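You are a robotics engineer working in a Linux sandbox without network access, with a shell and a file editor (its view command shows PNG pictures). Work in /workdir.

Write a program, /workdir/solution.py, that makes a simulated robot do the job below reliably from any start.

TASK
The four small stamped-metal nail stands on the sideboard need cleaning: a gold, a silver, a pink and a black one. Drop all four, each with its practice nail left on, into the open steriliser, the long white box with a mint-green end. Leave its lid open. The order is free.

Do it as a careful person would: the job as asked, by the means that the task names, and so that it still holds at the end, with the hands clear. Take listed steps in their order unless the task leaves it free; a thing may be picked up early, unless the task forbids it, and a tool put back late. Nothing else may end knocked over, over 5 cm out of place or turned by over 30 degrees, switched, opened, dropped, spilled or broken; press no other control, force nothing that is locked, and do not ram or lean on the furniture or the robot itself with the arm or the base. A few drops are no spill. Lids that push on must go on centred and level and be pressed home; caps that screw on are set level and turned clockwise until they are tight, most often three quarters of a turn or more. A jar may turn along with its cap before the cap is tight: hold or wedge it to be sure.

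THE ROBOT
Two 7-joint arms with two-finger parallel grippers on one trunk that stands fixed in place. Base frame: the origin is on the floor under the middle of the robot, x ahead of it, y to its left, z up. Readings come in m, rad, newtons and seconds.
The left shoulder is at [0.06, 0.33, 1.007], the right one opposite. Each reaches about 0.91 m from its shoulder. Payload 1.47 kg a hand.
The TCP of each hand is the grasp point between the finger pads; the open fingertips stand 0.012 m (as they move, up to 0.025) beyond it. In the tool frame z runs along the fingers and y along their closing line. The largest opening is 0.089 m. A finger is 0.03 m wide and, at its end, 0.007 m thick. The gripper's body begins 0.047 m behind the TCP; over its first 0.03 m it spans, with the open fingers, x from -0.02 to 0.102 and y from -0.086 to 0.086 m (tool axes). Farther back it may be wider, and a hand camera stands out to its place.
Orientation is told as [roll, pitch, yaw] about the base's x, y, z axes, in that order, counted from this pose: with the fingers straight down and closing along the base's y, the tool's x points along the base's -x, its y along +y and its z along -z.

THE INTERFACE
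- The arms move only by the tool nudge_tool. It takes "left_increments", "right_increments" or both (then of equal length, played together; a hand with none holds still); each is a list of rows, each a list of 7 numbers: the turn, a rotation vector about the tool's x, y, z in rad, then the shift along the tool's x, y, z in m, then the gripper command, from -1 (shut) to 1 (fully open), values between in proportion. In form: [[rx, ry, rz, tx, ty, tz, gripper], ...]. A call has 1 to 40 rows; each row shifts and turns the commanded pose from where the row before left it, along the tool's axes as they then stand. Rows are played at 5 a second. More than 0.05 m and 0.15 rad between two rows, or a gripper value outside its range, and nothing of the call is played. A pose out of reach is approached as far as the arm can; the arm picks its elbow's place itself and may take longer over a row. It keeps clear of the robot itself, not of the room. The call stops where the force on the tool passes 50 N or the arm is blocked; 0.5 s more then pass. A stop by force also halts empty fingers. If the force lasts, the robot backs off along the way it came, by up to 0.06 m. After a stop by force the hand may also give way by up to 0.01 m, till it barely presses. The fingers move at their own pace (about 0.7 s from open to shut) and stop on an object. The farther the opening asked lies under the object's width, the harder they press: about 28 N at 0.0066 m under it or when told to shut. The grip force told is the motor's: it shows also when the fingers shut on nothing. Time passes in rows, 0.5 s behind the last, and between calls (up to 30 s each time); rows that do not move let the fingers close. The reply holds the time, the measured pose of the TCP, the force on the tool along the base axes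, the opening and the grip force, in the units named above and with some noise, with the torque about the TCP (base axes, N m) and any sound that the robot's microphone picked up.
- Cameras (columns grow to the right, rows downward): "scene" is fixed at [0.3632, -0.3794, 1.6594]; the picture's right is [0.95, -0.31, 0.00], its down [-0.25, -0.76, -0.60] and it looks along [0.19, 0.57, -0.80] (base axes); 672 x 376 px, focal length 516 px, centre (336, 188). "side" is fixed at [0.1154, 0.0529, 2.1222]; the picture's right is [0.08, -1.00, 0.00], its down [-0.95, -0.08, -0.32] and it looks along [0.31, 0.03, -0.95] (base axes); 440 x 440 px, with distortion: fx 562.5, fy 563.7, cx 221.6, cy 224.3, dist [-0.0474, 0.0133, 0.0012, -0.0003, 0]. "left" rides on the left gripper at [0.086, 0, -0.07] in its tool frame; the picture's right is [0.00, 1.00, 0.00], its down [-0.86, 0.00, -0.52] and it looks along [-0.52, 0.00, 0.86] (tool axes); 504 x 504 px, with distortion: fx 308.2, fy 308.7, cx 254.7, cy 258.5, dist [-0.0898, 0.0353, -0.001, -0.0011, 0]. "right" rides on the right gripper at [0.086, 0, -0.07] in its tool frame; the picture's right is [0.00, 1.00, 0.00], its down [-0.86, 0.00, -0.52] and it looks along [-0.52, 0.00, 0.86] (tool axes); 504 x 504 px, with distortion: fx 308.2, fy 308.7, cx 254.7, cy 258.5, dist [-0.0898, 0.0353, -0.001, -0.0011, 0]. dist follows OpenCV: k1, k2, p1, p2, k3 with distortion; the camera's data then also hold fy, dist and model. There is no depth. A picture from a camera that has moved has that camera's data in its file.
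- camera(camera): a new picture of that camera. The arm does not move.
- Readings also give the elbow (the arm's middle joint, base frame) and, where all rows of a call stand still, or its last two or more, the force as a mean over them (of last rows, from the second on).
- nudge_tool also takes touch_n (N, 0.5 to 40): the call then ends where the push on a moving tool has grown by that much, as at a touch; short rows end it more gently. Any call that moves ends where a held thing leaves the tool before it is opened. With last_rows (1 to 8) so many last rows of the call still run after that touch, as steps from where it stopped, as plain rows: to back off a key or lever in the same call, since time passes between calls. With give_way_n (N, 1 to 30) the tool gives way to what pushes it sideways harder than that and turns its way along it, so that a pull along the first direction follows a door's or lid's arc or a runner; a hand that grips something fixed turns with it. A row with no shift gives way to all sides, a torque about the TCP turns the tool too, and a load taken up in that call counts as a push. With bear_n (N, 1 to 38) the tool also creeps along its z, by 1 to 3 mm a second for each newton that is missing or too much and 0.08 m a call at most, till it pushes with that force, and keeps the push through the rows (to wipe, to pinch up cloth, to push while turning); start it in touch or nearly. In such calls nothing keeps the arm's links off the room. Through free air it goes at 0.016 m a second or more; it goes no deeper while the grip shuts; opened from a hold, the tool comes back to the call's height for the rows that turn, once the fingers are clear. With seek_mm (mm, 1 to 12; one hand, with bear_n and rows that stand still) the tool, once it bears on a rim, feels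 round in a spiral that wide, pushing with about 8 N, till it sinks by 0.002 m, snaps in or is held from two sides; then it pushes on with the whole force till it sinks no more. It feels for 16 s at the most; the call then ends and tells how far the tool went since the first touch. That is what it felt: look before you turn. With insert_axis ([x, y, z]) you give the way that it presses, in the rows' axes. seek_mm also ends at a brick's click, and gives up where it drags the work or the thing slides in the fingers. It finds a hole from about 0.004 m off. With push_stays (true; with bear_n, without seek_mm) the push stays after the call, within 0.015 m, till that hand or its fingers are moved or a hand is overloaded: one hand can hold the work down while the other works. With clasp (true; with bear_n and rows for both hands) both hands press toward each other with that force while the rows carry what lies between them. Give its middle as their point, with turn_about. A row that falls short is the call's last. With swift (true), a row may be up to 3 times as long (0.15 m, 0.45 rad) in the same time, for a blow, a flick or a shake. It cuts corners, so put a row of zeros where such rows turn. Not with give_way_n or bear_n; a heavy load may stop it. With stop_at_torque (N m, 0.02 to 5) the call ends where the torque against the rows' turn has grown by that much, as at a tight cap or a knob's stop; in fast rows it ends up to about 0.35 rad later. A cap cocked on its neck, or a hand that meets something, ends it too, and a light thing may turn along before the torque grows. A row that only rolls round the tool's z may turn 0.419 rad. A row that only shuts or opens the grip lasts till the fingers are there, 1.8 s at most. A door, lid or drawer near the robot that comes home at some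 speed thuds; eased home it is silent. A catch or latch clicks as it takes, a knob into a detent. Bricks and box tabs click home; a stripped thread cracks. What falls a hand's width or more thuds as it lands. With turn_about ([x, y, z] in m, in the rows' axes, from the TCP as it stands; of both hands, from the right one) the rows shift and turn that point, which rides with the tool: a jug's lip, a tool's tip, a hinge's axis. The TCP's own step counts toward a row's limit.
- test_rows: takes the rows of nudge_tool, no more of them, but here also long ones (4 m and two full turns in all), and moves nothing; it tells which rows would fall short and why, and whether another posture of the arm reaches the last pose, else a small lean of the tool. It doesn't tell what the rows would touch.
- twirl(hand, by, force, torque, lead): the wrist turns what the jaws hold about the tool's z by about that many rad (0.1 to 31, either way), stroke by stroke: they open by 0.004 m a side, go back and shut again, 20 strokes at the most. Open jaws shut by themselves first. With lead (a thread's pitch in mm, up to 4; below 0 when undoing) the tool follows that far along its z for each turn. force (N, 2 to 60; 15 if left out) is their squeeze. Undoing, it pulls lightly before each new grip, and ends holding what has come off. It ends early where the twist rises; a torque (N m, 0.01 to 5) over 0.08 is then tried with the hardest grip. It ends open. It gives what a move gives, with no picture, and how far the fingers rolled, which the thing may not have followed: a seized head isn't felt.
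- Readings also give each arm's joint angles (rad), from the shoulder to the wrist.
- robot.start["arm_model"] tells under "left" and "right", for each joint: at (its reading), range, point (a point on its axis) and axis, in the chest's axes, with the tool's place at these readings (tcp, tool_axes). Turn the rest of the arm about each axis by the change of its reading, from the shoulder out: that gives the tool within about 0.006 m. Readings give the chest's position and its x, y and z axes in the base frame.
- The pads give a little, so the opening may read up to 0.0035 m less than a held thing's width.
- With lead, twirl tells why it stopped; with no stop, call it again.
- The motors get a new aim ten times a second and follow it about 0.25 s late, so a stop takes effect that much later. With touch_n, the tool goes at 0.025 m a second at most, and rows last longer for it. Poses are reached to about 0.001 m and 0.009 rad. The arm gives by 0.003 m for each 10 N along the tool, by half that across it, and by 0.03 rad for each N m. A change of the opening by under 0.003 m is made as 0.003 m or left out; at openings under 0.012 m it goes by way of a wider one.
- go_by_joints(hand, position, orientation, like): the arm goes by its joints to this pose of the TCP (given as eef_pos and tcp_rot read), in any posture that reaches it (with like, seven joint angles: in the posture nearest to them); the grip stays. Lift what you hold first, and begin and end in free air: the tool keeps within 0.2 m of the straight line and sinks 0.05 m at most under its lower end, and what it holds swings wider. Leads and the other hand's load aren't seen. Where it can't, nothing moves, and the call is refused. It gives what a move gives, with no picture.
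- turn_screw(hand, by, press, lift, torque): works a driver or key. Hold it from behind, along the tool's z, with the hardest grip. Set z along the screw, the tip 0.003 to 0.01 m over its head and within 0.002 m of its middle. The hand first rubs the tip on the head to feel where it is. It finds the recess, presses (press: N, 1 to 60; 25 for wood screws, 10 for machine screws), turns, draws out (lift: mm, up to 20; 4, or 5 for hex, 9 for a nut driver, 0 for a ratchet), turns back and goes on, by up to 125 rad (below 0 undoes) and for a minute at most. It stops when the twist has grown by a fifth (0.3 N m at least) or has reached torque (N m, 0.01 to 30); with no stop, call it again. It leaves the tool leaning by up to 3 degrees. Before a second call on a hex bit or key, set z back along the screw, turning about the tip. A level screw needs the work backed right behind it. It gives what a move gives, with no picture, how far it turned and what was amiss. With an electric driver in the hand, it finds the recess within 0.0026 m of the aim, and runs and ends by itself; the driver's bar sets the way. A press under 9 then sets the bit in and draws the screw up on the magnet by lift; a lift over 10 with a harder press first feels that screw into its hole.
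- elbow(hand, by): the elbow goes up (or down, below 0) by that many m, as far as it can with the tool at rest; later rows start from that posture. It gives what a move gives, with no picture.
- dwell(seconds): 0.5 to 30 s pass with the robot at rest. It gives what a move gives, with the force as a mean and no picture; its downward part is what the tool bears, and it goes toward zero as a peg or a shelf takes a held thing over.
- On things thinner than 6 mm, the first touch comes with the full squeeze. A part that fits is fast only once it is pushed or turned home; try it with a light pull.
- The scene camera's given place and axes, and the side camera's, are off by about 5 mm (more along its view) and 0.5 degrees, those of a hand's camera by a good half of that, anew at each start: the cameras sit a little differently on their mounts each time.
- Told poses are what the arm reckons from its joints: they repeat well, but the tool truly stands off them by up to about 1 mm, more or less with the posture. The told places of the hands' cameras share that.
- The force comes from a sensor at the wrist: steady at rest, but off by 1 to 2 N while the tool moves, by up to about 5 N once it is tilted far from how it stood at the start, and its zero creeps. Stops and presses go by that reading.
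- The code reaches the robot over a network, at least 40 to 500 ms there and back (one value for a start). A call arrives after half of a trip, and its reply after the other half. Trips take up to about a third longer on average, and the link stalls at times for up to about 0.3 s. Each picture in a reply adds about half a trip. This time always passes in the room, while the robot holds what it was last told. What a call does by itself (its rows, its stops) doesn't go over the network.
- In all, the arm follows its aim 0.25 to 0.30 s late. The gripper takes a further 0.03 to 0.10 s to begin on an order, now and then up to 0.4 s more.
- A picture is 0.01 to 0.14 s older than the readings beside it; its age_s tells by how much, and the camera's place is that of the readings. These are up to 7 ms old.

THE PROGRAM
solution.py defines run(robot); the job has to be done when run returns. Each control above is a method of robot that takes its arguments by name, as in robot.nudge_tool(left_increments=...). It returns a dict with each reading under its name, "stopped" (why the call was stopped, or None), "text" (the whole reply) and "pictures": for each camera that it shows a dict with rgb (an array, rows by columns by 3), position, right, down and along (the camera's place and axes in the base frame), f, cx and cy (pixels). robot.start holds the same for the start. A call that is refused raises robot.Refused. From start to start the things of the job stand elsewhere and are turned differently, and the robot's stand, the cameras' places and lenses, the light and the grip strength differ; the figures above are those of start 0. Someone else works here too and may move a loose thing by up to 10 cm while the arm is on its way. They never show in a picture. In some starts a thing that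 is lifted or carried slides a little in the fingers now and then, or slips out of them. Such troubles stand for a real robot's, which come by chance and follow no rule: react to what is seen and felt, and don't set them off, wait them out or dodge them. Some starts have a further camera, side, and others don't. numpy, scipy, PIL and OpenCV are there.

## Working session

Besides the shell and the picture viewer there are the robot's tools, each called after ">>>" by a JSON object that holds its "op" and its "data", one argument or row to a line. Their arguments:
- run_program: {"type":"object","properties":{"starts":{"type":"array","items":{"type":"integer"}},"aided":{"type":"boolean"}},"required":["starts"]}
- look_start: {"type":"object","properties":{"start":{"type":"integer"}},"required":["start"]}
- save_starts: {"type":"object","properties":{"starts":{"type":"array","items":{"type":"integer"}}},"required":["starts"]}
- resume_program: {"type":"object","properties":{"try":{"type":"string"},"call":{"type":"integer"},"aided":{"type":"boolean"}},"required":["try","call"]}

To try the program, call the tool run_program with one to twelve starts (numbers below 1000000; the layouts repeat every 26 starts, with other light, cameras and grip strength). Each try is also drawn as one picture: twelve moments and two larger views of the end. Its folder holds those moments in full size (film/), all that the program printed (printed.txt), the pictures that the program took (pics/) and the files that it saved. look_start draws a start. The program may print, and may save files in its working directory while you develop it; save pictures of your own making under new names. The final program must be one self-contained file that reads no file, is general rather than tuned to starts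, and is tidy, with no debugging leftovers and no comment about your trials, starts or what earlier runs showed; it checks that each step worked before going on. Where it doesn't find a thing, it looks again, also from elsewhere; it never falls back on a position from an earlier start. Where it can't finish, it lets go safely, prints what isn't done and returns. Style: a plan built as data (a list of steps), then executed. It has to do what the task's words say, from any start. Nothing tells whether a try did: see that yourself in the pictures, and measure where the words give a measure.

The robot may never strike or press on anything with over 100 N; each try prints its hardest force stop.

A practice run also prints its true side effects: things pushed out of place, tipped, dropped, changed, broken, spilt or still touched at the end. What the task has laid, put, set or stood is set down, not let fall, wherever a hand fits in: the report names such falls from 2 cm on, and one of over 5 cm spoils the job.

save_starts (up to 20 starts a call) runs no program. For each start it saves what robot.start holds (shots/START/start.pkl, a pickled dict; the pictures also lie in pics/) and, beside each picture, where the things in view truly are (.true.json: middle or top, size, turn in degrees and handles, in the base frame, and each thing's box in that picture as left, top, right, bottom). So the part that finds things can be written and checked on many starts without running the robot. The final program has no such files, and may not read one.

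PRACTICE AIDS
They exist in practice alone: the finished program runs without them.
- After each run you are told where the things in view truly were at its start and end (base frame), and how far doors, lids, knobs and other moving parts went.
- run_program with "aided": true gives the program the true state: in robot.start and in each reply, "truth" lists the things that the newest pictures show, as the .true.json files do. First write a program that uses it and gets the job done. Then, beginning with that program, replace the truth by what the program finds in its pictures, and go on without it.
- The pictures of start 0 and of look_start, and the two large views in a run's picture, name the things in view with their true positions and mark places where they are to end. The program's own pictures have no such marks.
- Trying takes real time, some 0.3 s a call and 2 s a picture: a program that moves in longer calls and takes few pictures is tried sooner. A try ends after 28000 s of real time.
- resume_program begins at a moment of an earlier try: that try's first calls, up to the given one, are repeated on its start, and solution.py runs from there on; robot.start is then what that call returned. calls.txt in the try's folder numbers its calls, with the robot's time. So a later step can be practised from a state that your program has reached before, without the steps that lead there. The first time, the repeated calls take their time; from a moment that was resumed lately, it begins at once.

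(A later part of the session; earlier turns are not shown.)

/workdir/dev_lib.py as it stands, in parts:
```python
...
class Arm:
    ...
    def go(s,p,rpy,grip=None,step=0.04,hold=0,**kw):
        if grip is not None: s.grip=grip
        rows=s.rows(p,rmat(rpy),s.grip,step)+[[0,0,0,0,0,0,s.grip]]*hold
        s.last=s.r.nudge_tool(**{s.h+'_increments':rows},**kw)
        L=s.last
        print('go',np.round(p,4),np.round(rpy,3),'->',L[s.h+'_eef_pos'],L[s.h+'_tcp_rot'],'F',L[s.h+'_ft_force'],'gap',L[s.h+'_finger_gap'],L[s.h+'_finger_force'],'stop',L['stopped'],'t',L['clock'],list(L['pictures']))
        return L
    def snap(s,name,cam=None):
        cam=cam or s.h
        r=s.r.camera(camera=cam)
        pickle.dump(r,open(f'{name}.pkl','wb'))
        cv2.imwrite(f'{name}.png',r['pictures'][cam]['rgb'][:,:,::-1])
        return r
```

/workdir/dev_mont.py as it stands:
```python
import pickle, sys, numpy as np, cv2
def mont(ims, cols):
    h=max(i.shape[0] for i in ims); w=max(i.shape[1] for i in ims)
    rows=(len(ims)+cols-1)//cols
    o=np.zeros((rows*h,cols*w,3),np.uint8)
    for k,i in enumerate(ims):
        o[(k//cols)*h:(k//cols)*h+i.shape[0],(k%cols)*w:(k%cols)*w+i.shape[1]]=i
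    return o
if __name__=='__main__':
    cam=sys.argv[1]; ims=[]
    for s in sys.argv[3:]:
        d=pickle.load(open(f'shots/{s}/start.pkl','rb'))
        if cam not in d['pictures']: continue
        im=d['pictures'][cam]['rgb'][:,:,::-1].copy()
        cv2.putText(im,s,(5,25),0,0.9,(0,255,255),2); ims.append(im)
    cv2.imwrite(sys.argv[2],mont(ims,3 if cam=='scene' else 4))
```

>>> {"op": "run_program", "data": {
  "starts": [1],
  "aided": true
}}

```text
start 1: the program ran to its end; ended at 18 s after 22 calls; force stops 0; side effects: none; picture: runs/002_start1/film.png
truly, at the start (base frame, m): gold nail stand middle [0.39, -0.03, 0.818], turned -90.0 degrees; tool steriliser middle [0.639, 0.143, 0.834], turned -85.0 degrees; silver nail stand middle [0.39, 0.16, 0.818], turned -90.0 degrees; black nail stand middle [0.39, 0.25, 0.818], turned -90.0 degrees; pink nail stand middle [0.38, 0.07, 0.818], turned 0.0 degrees; ash polish bottle middle [0.6, -0.098, 1.334], turned -86.0 degrees; cocoa polish bottle middle [0.616, -0.03, 1.334], turned -95.0 degrees; lemon polish bottle middle [0.608, 0.038, 1.334], turned -104.0 degrees; sand polish bottle middle [0.608, -0.166, 1.334], turned -77.0 degrees; sky polish bottle middle [0.6, 0.106, 1.334], turned -77.0 degrees; ash brush cap middle [0.6, -0.098, 1.349], turned -86.0 degrees; cocoa brush cap middle [0.616, -0.03, 1.349], turned -95.0 degrees; practice nail middle [0.39, 0.25, 0.836], turned -90.0 degrees; lemon brush cap middle [0.608, 0.038, 1.349], turned -104.0 degrees; practice nail middle [0.39, -0.03, 0.836], turned -90.0 degrees; sand brush cap middle [0.608, -0.166, 1.349], turned -77.0 degrees
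truly, at the end (base frame, m): gold nail stand middle [0.39, -0.03, 0.818], turned -90.0 degrees; tool steriliser middle [0.639, 0.143, 0.834], turned -85.0 degrees; silver nail stand middle [0.39, 0.16, 0.818], turned -90.0 degrees; black nail stand middle [0.39, 0.25, 0.818], turned -90.0 degrees; pink nail stand middle [0.38, 0.07, 0.818], turned 0.0 degrees; steriliser lid middle [0.71, 0.177, 0.915], turned to 105.0 degrees (shut 0.0, open 105.0); steriliser start button middle [0.627, 0.032, 0.868], slid to -0.0 (shut 0.0, open 0.002); practice nail middle [0.39, 0.16, 0.836], turned -90.0 degrees; practice nail middle [0.39, 0.25, 0.836], turned -90.0 degrees; practice nail middle [0.38, 0.07, 0.836], turned 0.0 degrees; practice nail middle [0.39, -0.03, 0.836], turned -90.0 degrees; plum polish bottle middle [0.6, 0.31, 1.334], turned -104.0 degrees; coral polish bottle middle [0.608, 0.242, 1.334], turned -95.0 degrees; plum brush cap middle [0.6, 0.31, 1.349], turned -104.0 degrees; tool steriliser cord middle [0.719, -0.123, 0.817]; mint polish bottle middle [0.616, 0.174, 1.334], turned -86.0 degrees
truly, parts that move: steriliser start button slides from 0 (shut) to 2 (open) mm: -0 at the start, -0 to -0 on the way, -0 at the end; disinfectant spray trigger turns from 0 (shut) to 20 (open) degrees: -0 at the start, -0 to -0 on the way, -0 at the end; steriliser lid turns from 0 (shut) to 105 (open) degrees: 105 at the start, 105 to 105 on the way, 105 at the end
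<class 'list'>
go [ 0.39 -0.03  0.95] [0 0 0] -> [0.3896, -0.0302, 0.9505] [0.0, 0.0, 0.0] F [0.0, 0.1, 0.2] gap 0.0888 0.1 stop None t 2.4 []
clock: 2.4
left_eef_pos: [0.362, 0.2887, 1.1189]
left_tcp_rot: [0.0, 0.0, 0.0]
left_ft_force: [0.0, 0.0, -0.2]
left_moment: [-0.01, 0.01, -0.01]
left_finger_gap: 0.0888
left_finger_force: 0.1
left_joint angles: [0.492, -0.588, -0.239, 2.115, -0.131, 1.599, -2.852]
left_elbow: [-0.04, 0.398, 1.279]
right_eef_pos: [0.3896, -0.0302, 0.9505]
right_tcp_rot: [0.0, 0.0, 0.0]
right_ft_force: [0.0, 0.1, 0.2]
right_moment: [0.0, 0.01, 0.0]
right_finger_gap: 0.0888
right_finger_force: 0.1
right_joint angles: [0.469, -0.063, 0.264, 2.159, 0.019, 1.044, -2.417]
right_elbow: [0.0829, -0.3029, 1.3031]
right joints allow a turn about the tool's z of: [5.411, -0.524]
chest position: [-0.0001, 0.0, 1.007]
chest axes: [[1.0, 0.0, 0.0], [0.0, 1.0, 0.0], [0.0, 0.0, 1.0]]
go [ 0.39 -0.03  0.87] [0 0 0] -> [0.3904, -0.0297, 0.8708] [0.0, 0.0, 0.0] F [-0.2, 0.1, 0.4] gap 0.0888 0.0 stop None t 3.8 []
go [ 0.39 -0.03  0.83] [0 0 0] -> [0.3902, -0.03, 0.8299] [0.0, 0.0, 0.0] F [-0.1, -0.3, 0.1] gap 0.0888 0.1 stop None t 5.1 []
go [ 0.39 -0.03  0.88] [0 0 0] -> [0.39, -0.03, 0.8793] [0.0, 0.0, 0.0] F [-0.2, 0.1, 0.1] gap 0.0888 0.1 stop None t 7.3 []
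go [ 0.39 -0.03  0.88] [ 0.  -0.6  0. ] -> [0.3896, -0.0299, 0.8798] [0.0, -0.602, 0.002] F [-0.7, 0.2, 0.2] gap 0.0888 0.1 stop None t 9.0 []
go [ 0.38  -0.03   0.835] [ 0.  -0.8  0. ] -> [0.3804, -0.03, 0.835] [-0.002, -0.801, -0.002] F [-0.9, 0.3, 0.5] gap 0.0888 0.0 stop None t 10.2 []
go [ 0.39 -0.03  0.96] [0 0 0] -> [0.3895, -0.0296, 0.9602] [0.002, 0.002, -0.002] F [-0.2, -0.5, -0.1] gap 0.0888 0.1 stop None t 12.3 []
go [0.5766 0.1677 0.96  ] [0.    0.    0.087] -> [0.5604, 0.15, 0.9589] [0.0, 0.0, 0.08] F [-0.3, 0.0, 0.3] gap 0.0888 0.1 stop None t 14.7 []
go [0.6364 0.1729 0.96  ] [0.    0.    0.087] -> [0.5604, 0.1501, 0.9592] [0.0, 0.0, 0.08] F [-0.1, 0.1, 0.3] gap 0.0888 0.1 stop None t 15.8 []
go [0.6264 0.172  0.9   ] [0.    0.    0.087] -> [0.5612, 0.15, 0.9573] [0.0, 0.0, 0.08] F [-0.2, -0.2, 0.2] gap 0.0888 0.1 stop None t 16.8 []
go [0.5766 0.1677 0.96  ] [0.    0.    0.087] -> [0.5612, 0.15, 0.9575] [0.0, 0.0, 0.08] F [-0.2, -0.2, 0.1] gap 0.0888 0.1 stop None t 18.1 []
```

```bash
cd /workdir; ls runs/002_start1 runs/002_start1/*/; cat runs/002_start1/calls.txt; cd runs/002_start1; python3 -c "
import sys; sys.path.insert(0,'/workdir')
from dev_mont import mont
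import cv2,glob
fs=[f for n in 'abcdef' for f in glob.glob(f'**/p_{n}.png',recursive=True)]
cv2.imwrite('/workdir/view/a.png',mont([cv2.imread(f) for f in fs],3))
"
```

```text
runs/002_start1:
calls.txt
film
film.png
p_a.pkl
p_a.png
p_b.pkl
p_b.png
p_c.pkl
p_c.png
p_c_scene.pkl
p_c_scene.png
p_d.pkl
p_d.png
p_e.pkl
p_e.png
p_f.pkl
p_f.png
p_g.pkl
p_g.png
p_h.pkl
p_h.png
p_h_scene.pkl
p_h_scene.png
p_h_side.pkl
p_h_side.png
pics
printed.txt
solution.py

runs/002_start1/film/:
00_0s.png
01_0s.png
02_5s.png
03_5s.png
04_5s.png
05_5s.png
06_12s.png
07_12s.png
08_17s.png
09_17s.png
10_18s.png
11_18s.png

runs/002_start1/pics/:
000_left.json
000_left.png
000_right.json
000_right.png
000_scene.json
000_scene.png
000_side.json
000_side.png
002_right.json
002_right.png
004_right.json
004_right.png
007_right.json
007_right.png
008_scene.json
008_scene.png
011_right.json
011_right.png
013_right.json
013_right.png
017_right.json
017_right.png
019_right.json
019_right.png
021_right.json
021_right.png
022_scene.json
022_scene.png
023_side.json
023_side.png
1 2.4 s nudge_tool
2 2.5 s camera
3 3.8 s nudge_tool
4 3.9 s camera
5 5.1 s nudge_tool
6 5.2 s camera
7 5.4 s camera
8 7.3 s nudge_tool
9 9.0 s nudge_tool
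10 9.1 s camera
11 10.2 s nudge_tool
12 10.3 s camera
13 12.3 s nudge_tool
14 14.7 s nudge_tool
15 14.8 s camera
16 15.8 s nudge_tool
17 15.9 s camera
18 16.8 s nudge_tool
19 16.9 s camera
20 17.1 s camera
21 17.2 s camera
22 18.1 s nudge_tool
```

View /workdir/view/a.png

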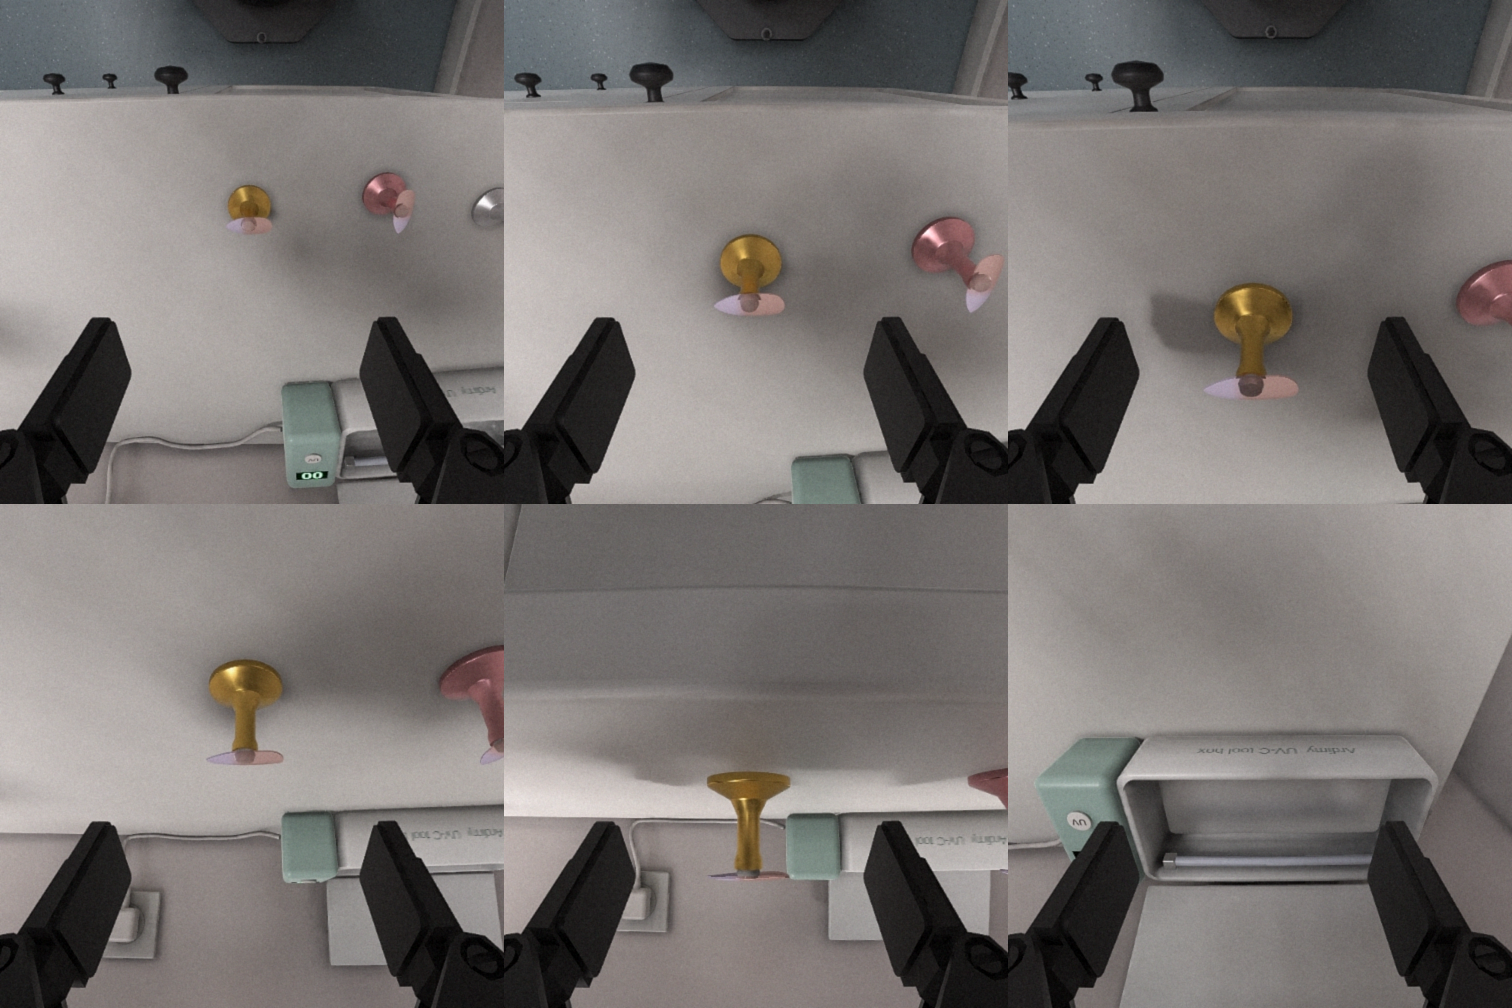

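```bash
cd /workdir; cat > dev_cam.py <<'E'
import numpy as np, cv2, pickle
def K(c): return np.array([[c['f'],0,c['cx']],[0,c.get('fy',c['f']),c['cy']],[0,0,1.]])
def D(c): return np.array(c.get('dist',np.zeros(5)),float)
def axes(c): return np.array([c['right'],c['down'],c['along']],float)
def proj(c,P):
    P=np.atleast_2d(P); q=(P-c['position'])@axes(c).T
    x=q[:,0]/q[:,2]; y=q[:,1]/q[:,2]; k1,k2,p1,p2,k3=D(c); r=x*x+y*y; g=1+k1*r+k2*r*r+k3*r**3
    return np.stack([c['f']*(x*g+2*p1*x*y+p2*(r+2*x*x))+c['cx'],c.get('fy',c['f'])*(y*g+p1*(r+2*y*y)+2*p2*x*y)+c['cy']],1)
def ray(c,uv):
    n=cv2.undistortPoints(np.array(uv,float).reshape(-1,1,2),K(c),D(c)).reshape(-1,2)
    return np.c_[n,np.ones(len(n))]@axes(c)
def onz(c,uv,z):
    d=ray(c,uv); return c['position']+d*((z-c['position'][2])/d[:,2])[:,None]
def onplane(c,uv,p,n):
    d=ray(c,uv); return c['position']+d*(((np.array(p)-c['position'])@n)/(d@n))[:,None]
def load(f,cam=None):
    r=pickle.load(open(f,'rb')); return r['pictures'][cam] if cam else list(r['pictures'].values())[0]
def rect(c,o,u,v,w,h,res):
    a=np.arange(w[0],w[1],res); b=np.arange(h[0],h[1],res)
    A,B=np.meshgrid(a,b); P=np.array(o)+A[...,None]*np.array(u)+B[...,None]*np.array(v)
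    uv=proj(c,P.reshape(-1,3)).reshape(A.shape+(2,)).astype(np.float32)
    return cv2.remap(c['rgb'][:,:,::-1].copy(),uv[...,0],uv[...,1],cv2.INTER_CUBIC)
def grid(im,w,h,res,step):
    im=im.copy()
    for x in np.arange(np.ceil(w[0]/step)*step,w[1],step):
        k=int(round((x-w[0])/res)); im[::4,min(k,im.shape[1]-1)]=(255,255,0); cv2.putText(im,f'{x*1000:.0f}',(k+1,10),0,0.35,(0,255,255))
    for y in np.arange(np.ceil(h[0]/step)*step,h[1],step):
        k=int(round((y-h[0])/res)); im[min(k,im.shape[0]-1),::4]=(255,255,0); cv2.putText(im,f'{y*1000:.0f}',(1,k-1),0,0.35,(0,255,255))
    return im
E
python3 -c "
from dev_cam import *
from dev_mont import mont
ims=[]
for n in 'ed':
    c=load(f'runs/002_start1/p_{n}.pkl'); w=(-.03,.03); h=(-.045,.015)
    ims.append(grid(rect(c,[.39,-.03,.8],[0,-1,0],[0,0,-1],w,h,.0001),w,h,.0001,.005))
cv2.imwrite('view/a.png',mont(ims,2))
"

```

```text
(no output)
```

View /workdir/view/a.png

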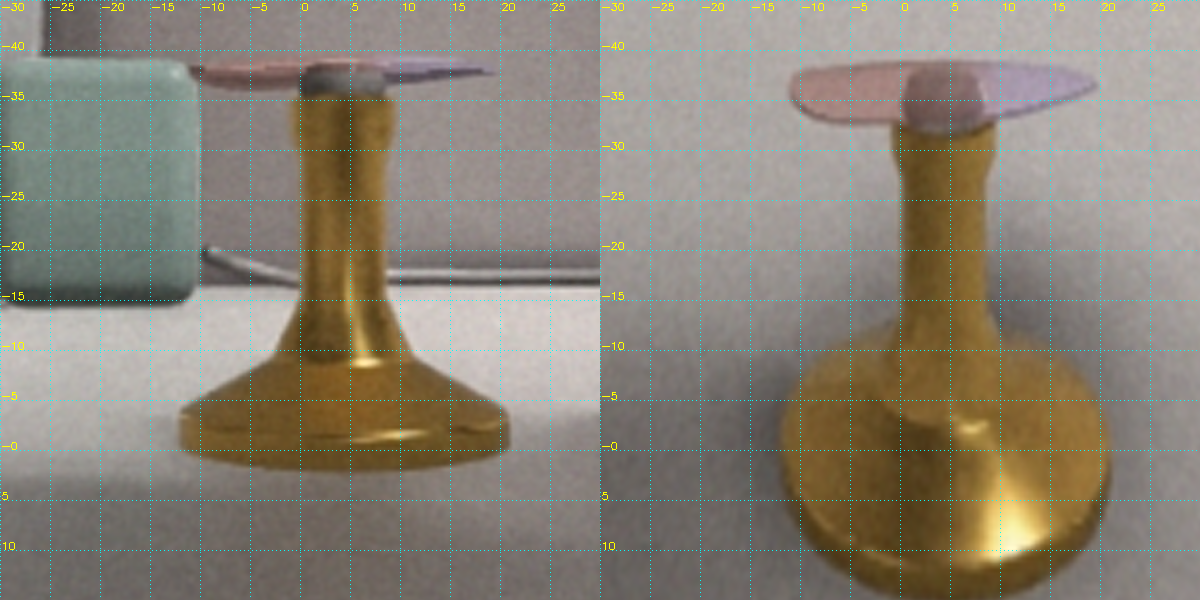

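View /workdir/runs/002_start1/film.png

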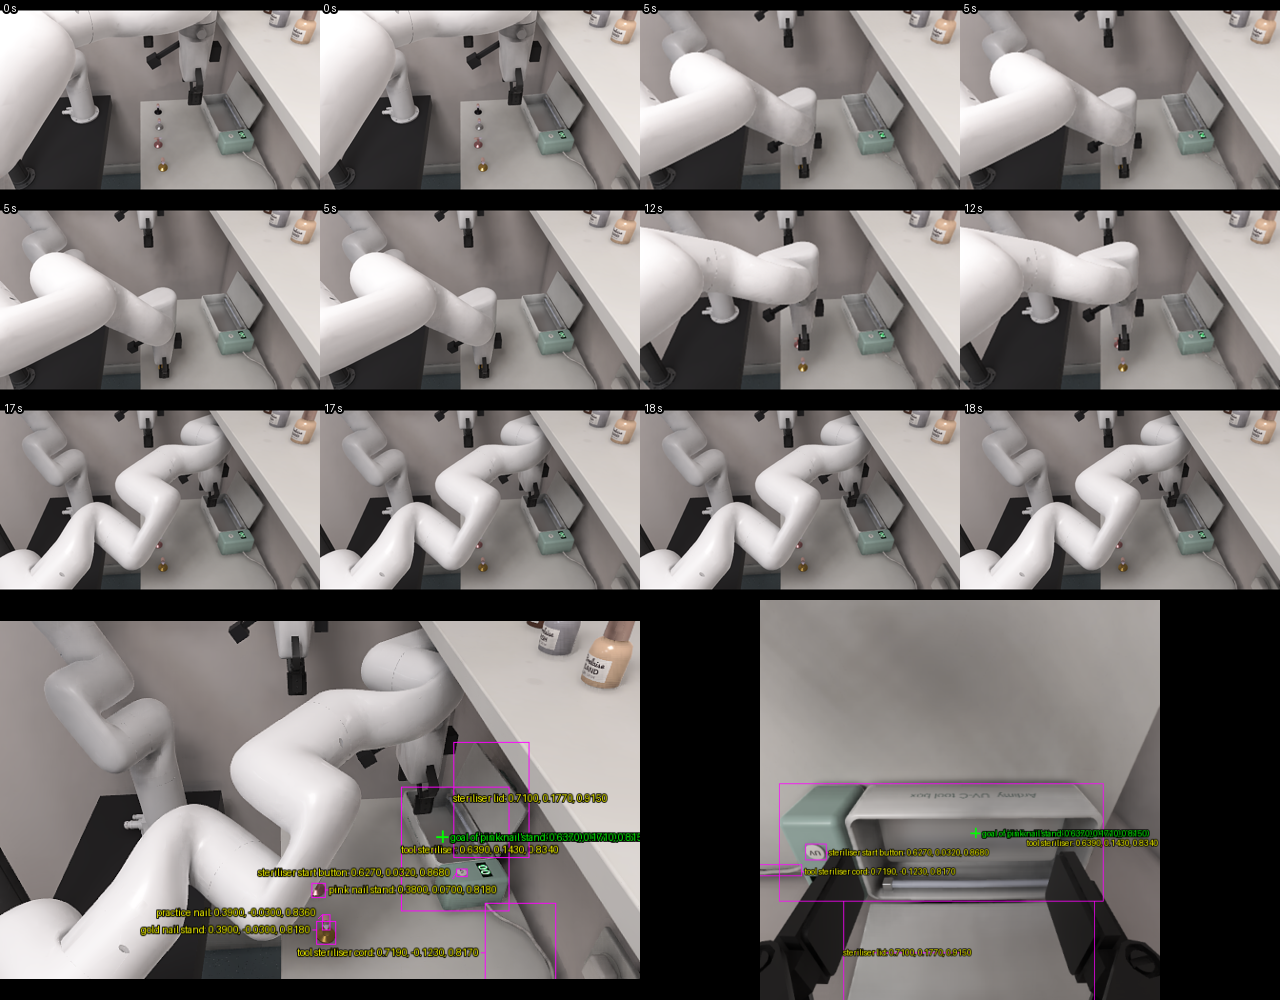

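```bash
cd /workdir; cat > dev_p2.py <<'E'
def G(w): return 2*w/0.089-1
def run(robot):
    T={t['name']:t for t in robot.start['truth']}
    a=Arm(robot,'left'); r=Arm(robot,'right')
    b=np.array(T['tool steriliser']['centre']); yaw=np.radians(T['tool steriliser']['yaw']+90)
    r.go([0.33,-0.15,1.1],[0,0,0.7])
    r.go([0.33,-0.03,0.99],[0,-1.03,np.pi/2])
    L=a.go([0.33,0.13,0.93],[0,0,0],grip=G(0.032)); print(L['text'])
    r.snap('g_a'); a.snap('f_32')
    L=a.go([0.33,0.13,0.93],[0,0,np.pi/2]); print(L['text'])
    r.snap('g_b')
    a.go([0.33,0.13,0.93],[0,0,np.pi/2],grip=G(0.045),hold=3); r.snap('g_c'); a.snap('f_45')
    a.go([0.33,0.13,0.93],[0,0,np.pi/2],grip=-1,hold=3); a.snap('f_0')
    a.go([0.33,0.13,0.93],[0,0,np.pi/2],grip=1,hold=3); a.snap('f_89')
    r.go([0.30,-0.25,1.12],[0,0,0.7])
    u=np.array([np.cos(yaw),np.sin(yaw),0]); v=np.array([-np.sin(yaw),np.cos(yaw),0])
    c=b+v*0.028; c[2]=0.95
    L=a.go(c-u*0.06,[0,0,yaw],grip=-1); a.snap('b_a'); print(L['text'])
    L=a.go(c,[0,0,yaw]); a.snap('b_b'); print(L['text'])
    a.go(c+v*0.06,[0,0,yaw+0.3]); a.snap('b_c')
    a.go(c-v*0.06,[0,0,yaw]); a.snap('b_d')
    c[2]=0.91
    a.go(c-u*0.01,[0,0,yaw]); a.snap('b_e')
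    c[2]=0.85
    a.go(c-u*0.01,[0,0,yaw]); a.snap('b_f')
    c[2]=0.82
    L=a.go(c-u*0.01,[0,0,yaw],touch_n=2,step=0.004); a.snap('b_g'); a.snap('b_g_scene','scene');print(L['text'])
    c[2]=0.95
    a.go(c-u*0.01,[0,0,yaw])
    s=np.array(T['silver nail stand']['centre'])
    a.go([s[0],s[1],0.93],[0,0,np.pi/2],grip=G(0.05)); a.snap('s_a')
    a.go([s[0],s[1],0.835],[0,0,np.pi/2]); a.snap('s_b')
    L=a.go([s[0],s[1],0.815],[0,0,np.pi/2],touch_n=2,step=0.002); print(L['text'])
    z=L['left_eef_pos'][2]
    a.go([s[0],s[1],z+0.003],[0,0,np.pi/2]); a.snap('s_c')
    L=a.go([s[0],s[1],z+0.003],[0,0,np.pi/2],grip=G(0.029),hold=4); a.snap('s_d')
    L=a.go([s[0],s[1],z+0.03],[0,0,np.pi/2]); a.snap('s_e'); a.snap('s_e_scene','scene')
    print([t for t in L.get('truth',[]) if 'silver' in t['name']])
E
cat dev_lib.py dev_p2.py > solution.py
```

```text
(no output)
```

>>> {"op": "run_program", "data": {
  "starts": [1],
  "aided": true
}}

```text
start 1: the program ran to its end; ended at 44 s after 43 calls; force stops 0; side effects: none; picture: runs/003_start1/film.png
truly, at the start (base frame, m): gold nail stand middle [0.39, -0.03, 0.818], turned -90.0 degrees; tool steriliser middle [0.639, 0.143, 0.834], turned -85.0 degrees; silver nail stand middle [0.39, 0.16, 0.818], turned -90.0 degrees; black nail stand middle [0.39, 0.25, 0.818], turned -90.0 degrees; pink nail stand middle [0.38, 0.07, 0.818], turned 0.0 degrees; ash polish bottle middle [0.6, -0.098, 1.334], turned -86.0 degrees; cocoa polish bottle middle [0.616, -0.03, 1.334], turned -95.0 degrees; lemon polish bottle middle [0.608, 0.038, 1.334], turned -104.0 degrees; sand polish bottle middle [0.608, -0.166, 1.334], turned -77.0 degrees; sky polish bottle middle [0.6, 0.106, 1.334],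 turned -77.0 degrees; ash brush cap middle [0.6, -0.098, 1.349], turned -86.0 degrees; cocoa brush cap middle [0.616, -0.03, 1.349], turned -95.0 degrees; practice nail middle [0.39, 0.25, 0.836], turned -90.0 degrees; lemon brush cap middle [0.608, 0.038, 1.349], turned -104.0 degrees; practice nail middle [0.39, -0.03, 0.836], turned -90.0 degrees; sand brush cap middle [0.608, -0.166, 1.349], turned -77.0 degrees
truly, at the end (base frame, m): gold nail stand middle [0.39, -0.03, 0.818], turned -90.0 degrees; tool steriliser middle [0.64, 0.143, 0.834], turned -85.0 degrees; silver nail stand middle [0.392, 0.159, 0.818], turned -91.0 degrees; black nail stand middle [0.39, 0.25, 0.818], turned -90.0 degrees; pink nail stand middle [0.38, 0.07, 0.818], turned 0.0 degrees; practice nail middle [0.392, 0.159, 0.836], turned -91.0 degrees; practice nail middle [0.39, 0.25, 0.836], turned -90.0 degrees; practice nail middle [0.38, 0.07, 0.836], turned 0.0 degrees; practice nail middle [0.39, -0.03, 0.836], turned -90.0 degrees; disinfectant spray trigger middle [0.45, -0.319, 0.98], turned to -0.0 degrees (shut 0.0, open 20.0); steriliser start button middle [0.627, 0.031, 0.868], slid to -0.0 (shut 0.0, open 0.002); disinfectant spray middle [0.45, -0.35, 0.912], turned -90.0 degrees; steriliser lid middle [0.71, 0.177, 0.915], turned to 105.0 degrees (shut 0.0, open 105.0); sand polish bottle middle [0.608, -0.166, 1.334], turned -77.0 degrees; ash polish bottle middle [0.6, -0.098, 1.334], turned -86.0 degrees; sponge middle [0.42, -0.48, 0.816]
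truly, parts that move: disinfectant spray trigger turns from 0 (shut) to 20 (open) degrees: -0 at the start, -0 to -0 on the way, -0 at the end; steriliser start button slides from 0 (shut) to 2 (open) mm: -0 at the start, -0 to -0 on the way, -0 at the end; steriliser lid turns from 0 (shut) to 105 (open) degrees: 105 at the start, 105 to 105 on the way, 105 at the end
left hand): the force on the tool changed by as much as was asked; the commanded pose now lies on the row's line, as far along as the tool got
go [0.6266 0.17   0.95  ] [0.    0.    0.087] -> [0.626, 0.1708, 0.9502] [-0.003, 0.0, 0.086] F [0.2, -0.3, 0.2] gap 0.0 19.1 stop None t 32.4 []
go [0.39 0.16 0.93] [0.    0.    1.571] -> [0.3896, 0.1605, 0.9299] [0.002, -0.002, 1.572] F [-0.2, -0.2, 0.0] gap 0.0497 0.0 stop None t 35.2 []
go [0.39  0.16  0.835] [0.    0.    1.571] -> [0.3905, 0.1589, 0.8353] [0.0, 0.0, 1.571] F [-0.1, 0.0, -0.1] gap 0.0501 0.0 stop None t 36.6 []
go [0.39  0.16  0.815] [0.    0.    1.571] -> [0.3911, 0.1595, 0.8228] [0.0, 0.0, 1.571] F [-0.2, 0.2, 0.5] gap 0.0497 0.0 stop stopped in row 9 (left hand): the force on the tool changed by as much as was asked; the commanded pose now lies on the row's line, as far along as the tool got t 39.1 []
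clock: 39.1
left_eef_pos: [0.3911, 0.1595, 0.8228]
left_tcp_rot: [0.0, 0.0, 1.571]
left_ft_force: [-0.2, 0.2, 0.5]
left_moment: [0.0, -0.01, 0.0]
left_finger_gap: 0.0497
left_finger_force: 0.0
left_joint angles: [0.3, -0.066, 0.176, 2.585, 0.021, 0.621, -1.11]
left_elbow: [0.0879, 0.3119, 1.3029]
right_eef_pos: [0.3004, -0.25, 1.1211]
right_tcp_rot: [-0.002, 0.0, 0.703]
right_ft_force: [-0.5, 0.2, 0.0]
right_moment: [-0.03, -0.07, 0.0]
right_finger_gap: 0.0888
right_finger_force: 0.1
right_joint angles: [1.843, -1.21, -0.588, 2.133, -0.628, 2.061, -2.562]
right_elbow: [0.1581, -0.571, 1.1519]
left joints allow a turn about the tool's z of: [1.92, -4.189]
chest position: [-0.0001, 0.0, 1.007]
chest axes: [[1.0, 0.0, 0.0], [0.0, 1.0, 0.0], [0.0, 0.0, 1.0]]
stopped in row 9 (left hand): the force on the tool changed by as much as was asked; the commanded pose now lies on the row's line, as far along as the tool got
go [0.39   0.16   0.8258] [0.    0.    1.571] -> [0.3894, 0.16, 0.8259] [-0.002, 0.001, 1.571] F [-0.2, 0.0, 0.0] gap 0.0497 0.1 stop None t 40.0 []
go [0.39   0.16   0.8258] [0.    0.    1.571] -> [0.3911, 0.1599, 0.828] [-0.009, 0.005, 1.564] F [-0.1, 0.0, 0.6] gap 0.0289 0.2 stop stopped in row 5 (left hand): the held thing left the tool; the commanded pose is now the measured one t 42.2 []
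go [0.39   0.16   0.8528] [0.    0.    1.571] -> [0.3894, 0.1599, 0.8529] [0.002, 0.004, 1.575] F [0.0, -0.1, 0.3] gap 0.0283 0.1 stop None t 43.2 []
[{'name': 'silver nail stand', 'centre': [0.392, 0.159, 0.818], 'size': [0.032, 0.032, 0.036], 'yaw': -91.0, 'tilt': 0, 'foot_top_z': [0.8, 0.836]}]
```

```bash
cd /workdir; grep -E '^go|joint angles|allow|left_elbow' runs/003_start1/printed.txt | grep -v right_joint | cut -c1-200 | head -42; cd runs/003_start1; python3 -c "
import sys; sys.path.insert(0,'/workdir')
from dev_mont import mont
import cv2,glob
fs='g_a g_b g_c f_0 b_a b_b b_c b_d b_e b_g s_c s_d'.split()
cv2.imwrite('/workdir/view/a.png',mont([cv2.imread(f+'.png') for f in fs],4))
"
```

```text
go [ 0.33 -0.15  1.1 ] [0.  0.  0.7] -> [0.3296, -0.1505, 1.1] [-0.003, -0.003, 0.7] F [0.4, 0.1, -0.2] gap 0.0888 0.1 stop None t 1.8 []
go [ 0.33 -0.03  0.99] [ 0.    -1.03   1.571] -> [0.3299, -0.0452, 1.0055] [0.091, -0.892, 1.382] F [-1.3, 1.1, 1.1] gap 0.0888 0.0 stop None t 5.0 []
go [0.33 0.13 0.93] [0 0 0] -> [0.3292, 0.1298, 0.93] [0.002, 0.002, 0.0] F [0.2, 0.2, 0.1] gap 0.0316 0.0 stop None t 7.1 []
left_joint angles: [0.637, -0.415, 0.002, 2.555, 0.0, 1.004, -2.501]
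left_elbow: [0.0041, 0.3719, 1.296]
left joints allow a turn about the tool's z of: [1.396, -6.283]
go [0.33 0.13 0.93] [0.    0.    1.571] -> [0.3308, 0.13, 0.9297] [0.0, 0.002, 1.569] F [0.0, 0.0, 0.1] gap 0.0316 0.1 stop None t 10.4 []
left_joint angles: [0.377, -0.428, 0.243, 2.553, 0.12, 1.005, -1.038]
left_elbow: [-0.0139, 0.3461, 1.295]
left joints allow a turn about the tool's z of: [2.967, -4.887]
go [0.33 0.13 0.93] [0.    0.    1.571] -> [0.3299, 0.1299, 0.93] [0.0, 0.003, 1.567] F [0.0, -0.1, -0.2] gap 0.0449 0.1 stop None t 12.0 []
go [0.33 0.13 0.93] [0.    0.    1.571] -> [0.3299, 0.1297, 0.9301] [0.0, -0.005, 1.572] F [-0.1, 0.2, 0.0] gap 0.0 20.1 stop None t 14.3 []
go [0.33 0.13 0.93] [0.    0.    1.571] -> [0.3299, 0.1308, 0.93] [0.0, 0.0, 1.571] F [0.0, -0.2, -0.3] gap 0.0888 0.1 stop None t 15.9 []
go [ 0.3  -0.25  1.12] [0.  0.  0.7] -> [0.3003, -0.2497, 1.1212] [-0.002, 0.0, 0.703] F [-0.3, -0.2, -0.2] gap 0.0888 0.0 stop None t 19.2 []
go [0.5768 0.1657 0.95  ] [0.    0.    0.087] -> [0.577, 0.1664, 0.9504] [-0.004, 0.0, 0.093] F [0.2, 0.4, 0.1] gap 0.0 19.4 stop None t 22.2 []
left_joint angles: [0.279, 0.253, 0.03, 1.772, -0.005, 1.115, -2.738]
left_elbow: [0.179, 0.2939, 1.278]
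left joints allow a turn about the tool's z of: [0.349, -5.934]
go [0.6366 0.1709 0.95  ] [0.    0.    0.087] -> [0.6365, 0.1715, 0.9509] [0.003, 0.0, 0.086] F [-0.1, 0.2, 0.5] gap 0.0 19.6 stop None t 23.4 []
left_joint angles: [0.251, 0.45, 0.024, 1.487, -0.016, 1.206, -2.779]
left_elbow: [0.229, 0.2849, 1.2481]
left joints allow a turn about the tool's z of: [0.349, -6.283]
go [0.6313 0.2307 0.95  ] [0.    0.    0.387] -> [0.631, 0.229, 0.9489] [0.0, -0.002, 0.388] F [-0.3, 0.2, 0.1] gap 0.0 19.3 stop None t 24.7 []
go [0.6418 0.1111 0.95  ] [0.    0.    0.087] -> [0.6419, 0.1127, 0.9506] [0.002, 0.0, 0.092] F [0.3, 0.0, 0.4] gap 0.0 19.8 stop None t 26.1 []
go [0.6266 0.17   0.91  ] [0.    0.    0.087] -> [0.6264, 0.1688, 0.91] [-0.007, 0.001, 0.078] F [0.0, 0.4, 0.2] gap 0.0 19.7 stop None t 27.3 []
go [0.6266 0.17   0.85  ] [0.    0.    0.087] -> [0.6264, 0.1707, 0.8496] [0.004, 0.0, 0.091] F [0.0, -0.1, -0.3] gap 0.0 19.2 stop None t 28.7 []
go [0.6266 0.17   0.82  ] [0.    0.    0.087] -> [0.6278, 0.1703, 0.8362] [0.004, 0.0, 0.091] F [-0.2, -0.1, 0.7] gap 0.0 19.2 stop stopped in row 6 (left hand): the force on the tool changed by as mu
left_joint angles: [0.216, 0.541, 0.07, 1.689, -0.049, 0.915, -2.745]
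left_elbow: [0.2501, 0.2839, 1.231]
left joints allow a turn about the tool's z of: [0.349, -6.283]
go [0.6266 0.17   0.95  ] [0.    0.    0.087] -> [0.626, 0.1708, 0.9502] [-0.003, 0.0, 0.086] F [0.2, -0.3, 0.2] gap 0.0 19.1 stop None t 32.4 []
go [0.39 0.16 0.93] [0.    0.    1.571] -> [0.3896, 0.1605, 0.9299] [0.002, -0.002, 1.572] F [-0.2, -0.2, 0.0] gap 0.0497 0.0 stop None t 35.2 []
go [0.39  0.16  0.835] [0.    0.    1.571] -> [0.3905, 0.1589, 0.8353] [0.0, 0.0, 1.571] F [-0.1, 0.0, -0.1] gap 0.0501 0.0 stop None t 36.6 []
go [0.39  0.16  0.815] [0.    0.    1.571] -> [0.3911, 0.1595, 0.8228] [0.0, 0.0, 1.571] F [-0.2, 0.2, 0.5] gap 0.0497 0.0 stop stopped in row 9 (left hand): the force on the tool changed by as much a
left_joint angles: [0.3, -0.066, 0.176, 2.585, 0.021, 0.621, -1.11]
left_elbow: [0.0879, 0.3119, 1.3029]
left joints allow a turn about the tool's z of: [1.92, -4.189]
go [0.39   0.16   0.8258] [0.    0.    1.571] -> [0.3894, 0.16, 0.8259] [-0.002, 0.001, 1.571] F [-0.2, 0.0, 0.0] gap 0.0497 0.1 stop None t 40.0 []
go [0.39   0.16   0.8258] [0.    0.    1.571] -> [0.3911, 0.1599, 0.828] [-0.009, 0.005, 1.564] F [-0.1, 0.0, 0.6] gap 0.0289 0.2 stop stopped in row 5 (left hand): the held thing left the tool; the c
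go [0.39   0.16   0.8528] [0.    0.    1.571] -> [0.3894, 0.1599, 0.8529] [0.002, 0.004, 1.575] F [0.0, -0.1, 0.3] gap 0.0283 0.1 stop None t 43.2 []
```

View /workdir/view/a.png

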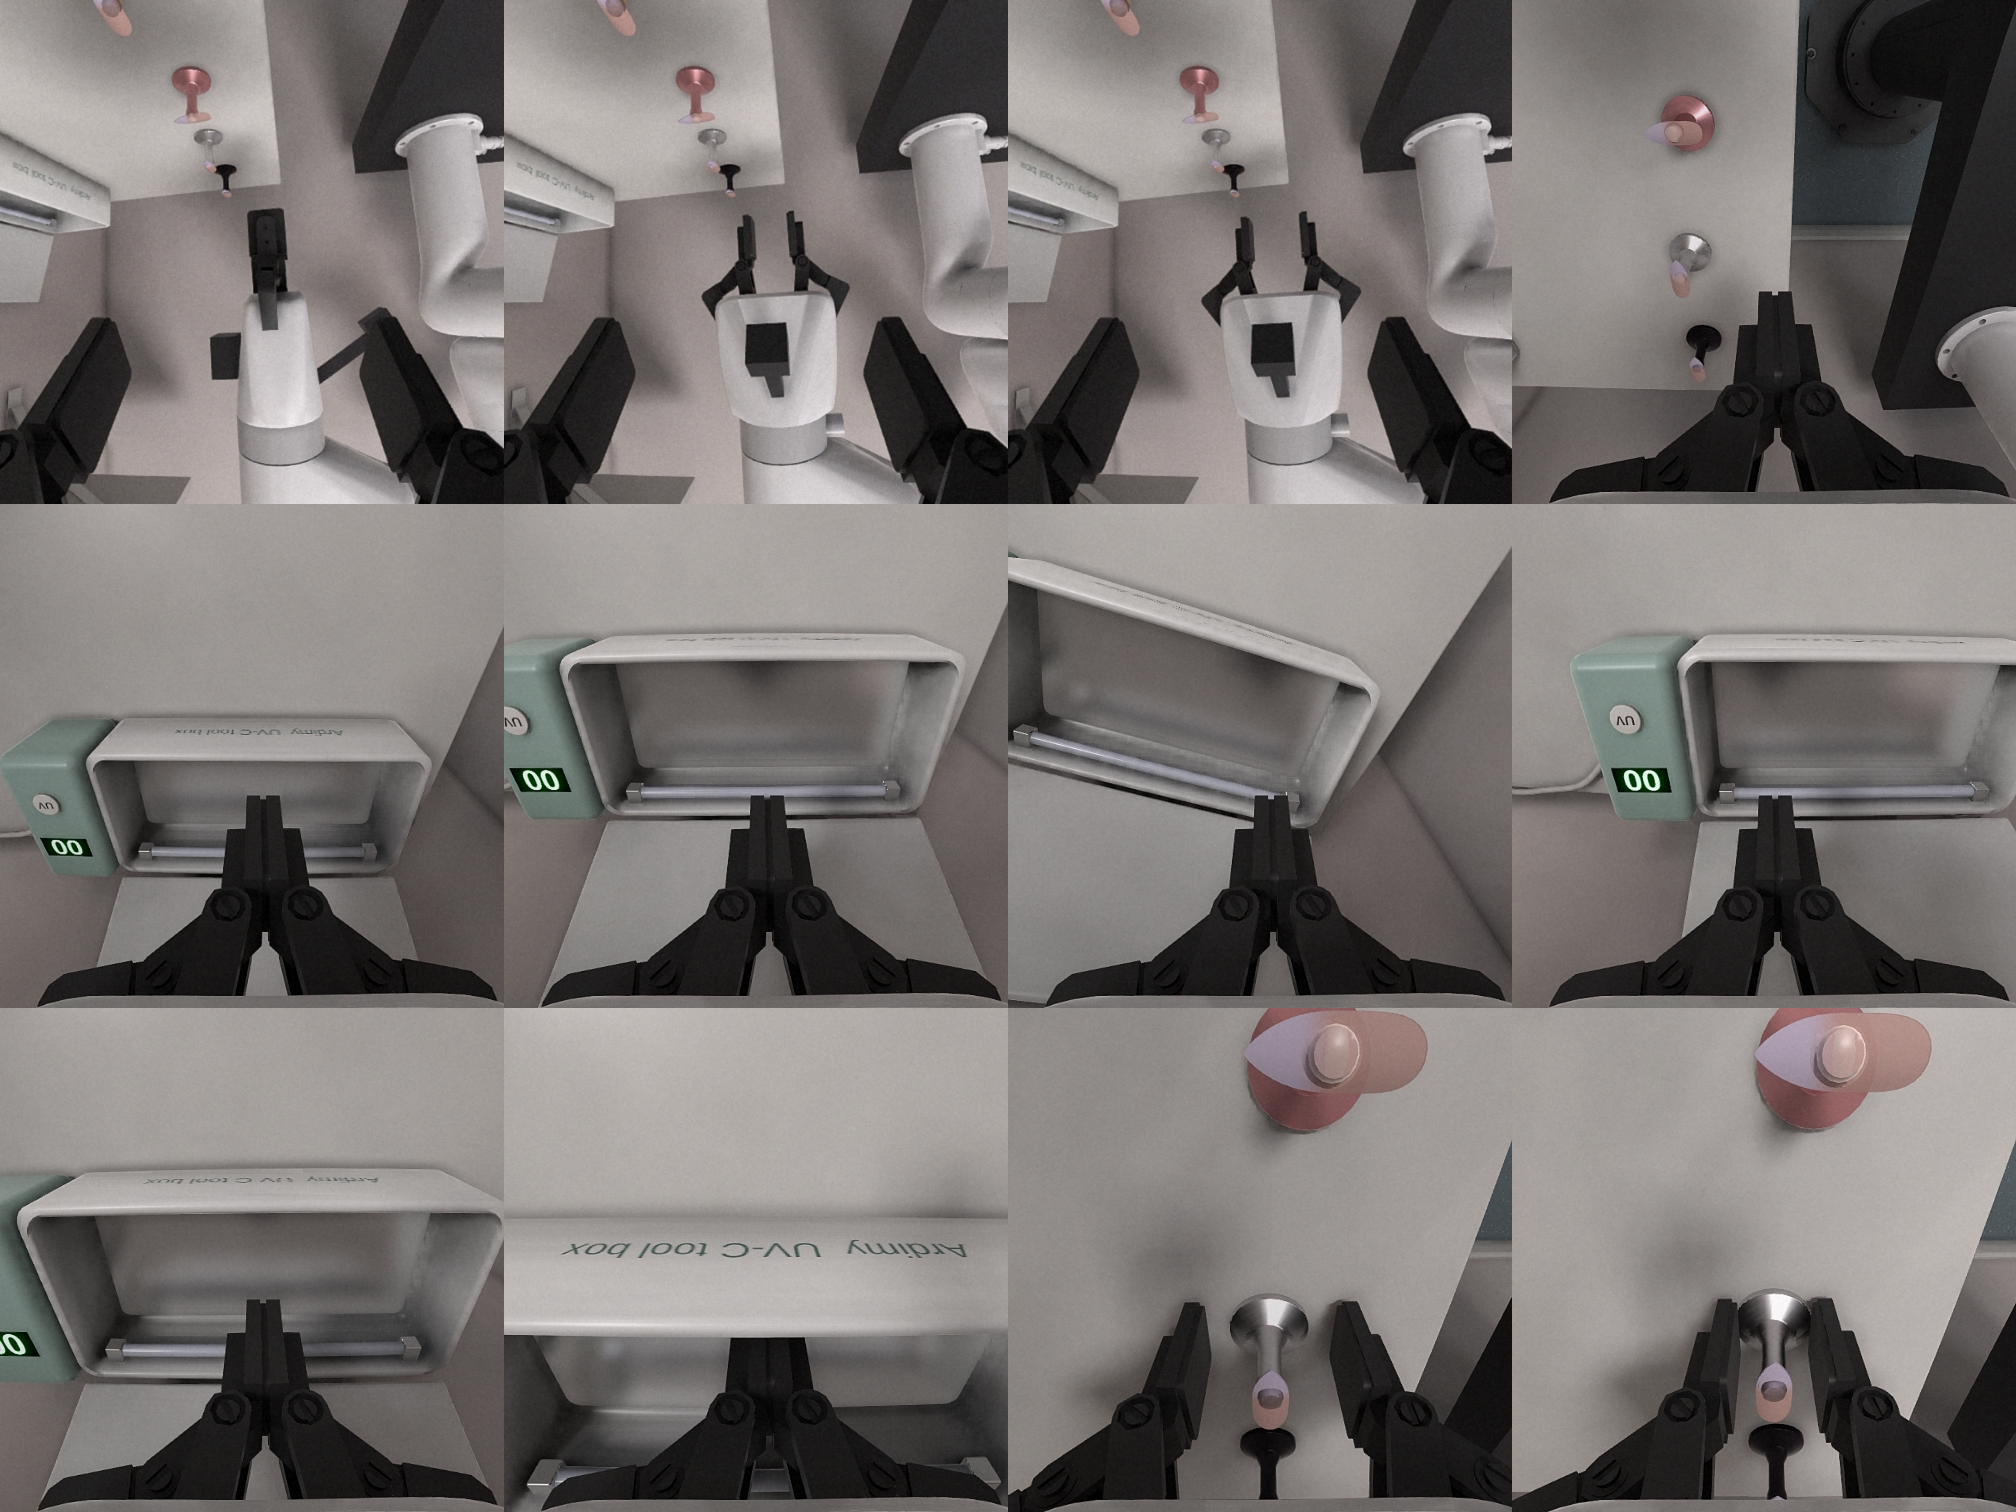

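```bash
cd /workdir; python3 -c "
from dev_cam import *
from dev_mont import mont
ims=[]
w=(-.11,.11); h=(-.22,.04)
for n in ['g_a','g_b']:
    r=pickle.load(open(f'runs/003_start1/{n}.pkl','rb')); c=r['pictures']['right']; p=np.array(r['left_eef_pos'])
    ims.append(grid(rect(c,p,[1,0,0],[0,0,-1],w,h,.0003),w,h,.0003,.02))
cv2.imwrite('view/a.png',mont(ims,2))
ims=[]
yaw=np.radians(-85); u=np.array([np.cos(yaw),np.sin(yaw),0]); v=np.array([-np.sin(yaw),np.cos(yaw),0])
w=(-.16,.16); h=(-.08,.08)
for n in ['b_a','b_b','b_d']:
  for z in (.862,.812):
    c=load(f'runs/003_start1/{n}.pkl')
    ims.append(grid(rect(c,[.639,.143,z],u,-v,w,h,.0004),w,h,.0004,.02))
cv2.imwrite('view/b.png',mont(ims,2))
"; tail -12 runs/003_start1/calls.txt
```

```text
32 35.2 s nudge_tool
33 35.3 s camera
34 36.6 s nudge_tool
35 36.7 s camera
36 39.1 s nudge_tool
37 40.0 s nudge_tool
38 40.1 s camera
39 42.2 s nudge_tool
40 42.3 s camera
41 43.2 s nudge_tool
42 43.3 s camera
43 43.4 s cameraTraceback (most recent call last):
  File "<string>", line 7, in <module>
    r=pickle.load(open(f'runs/003_start1/{n}.pkl','rb')); c=r['pictures']['right']; p=np.array(r['left_eef_pos'])
                                                                                               ~^^^^^^^^^^^^^^^^
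KeyError: 'left_eef_pos'
```

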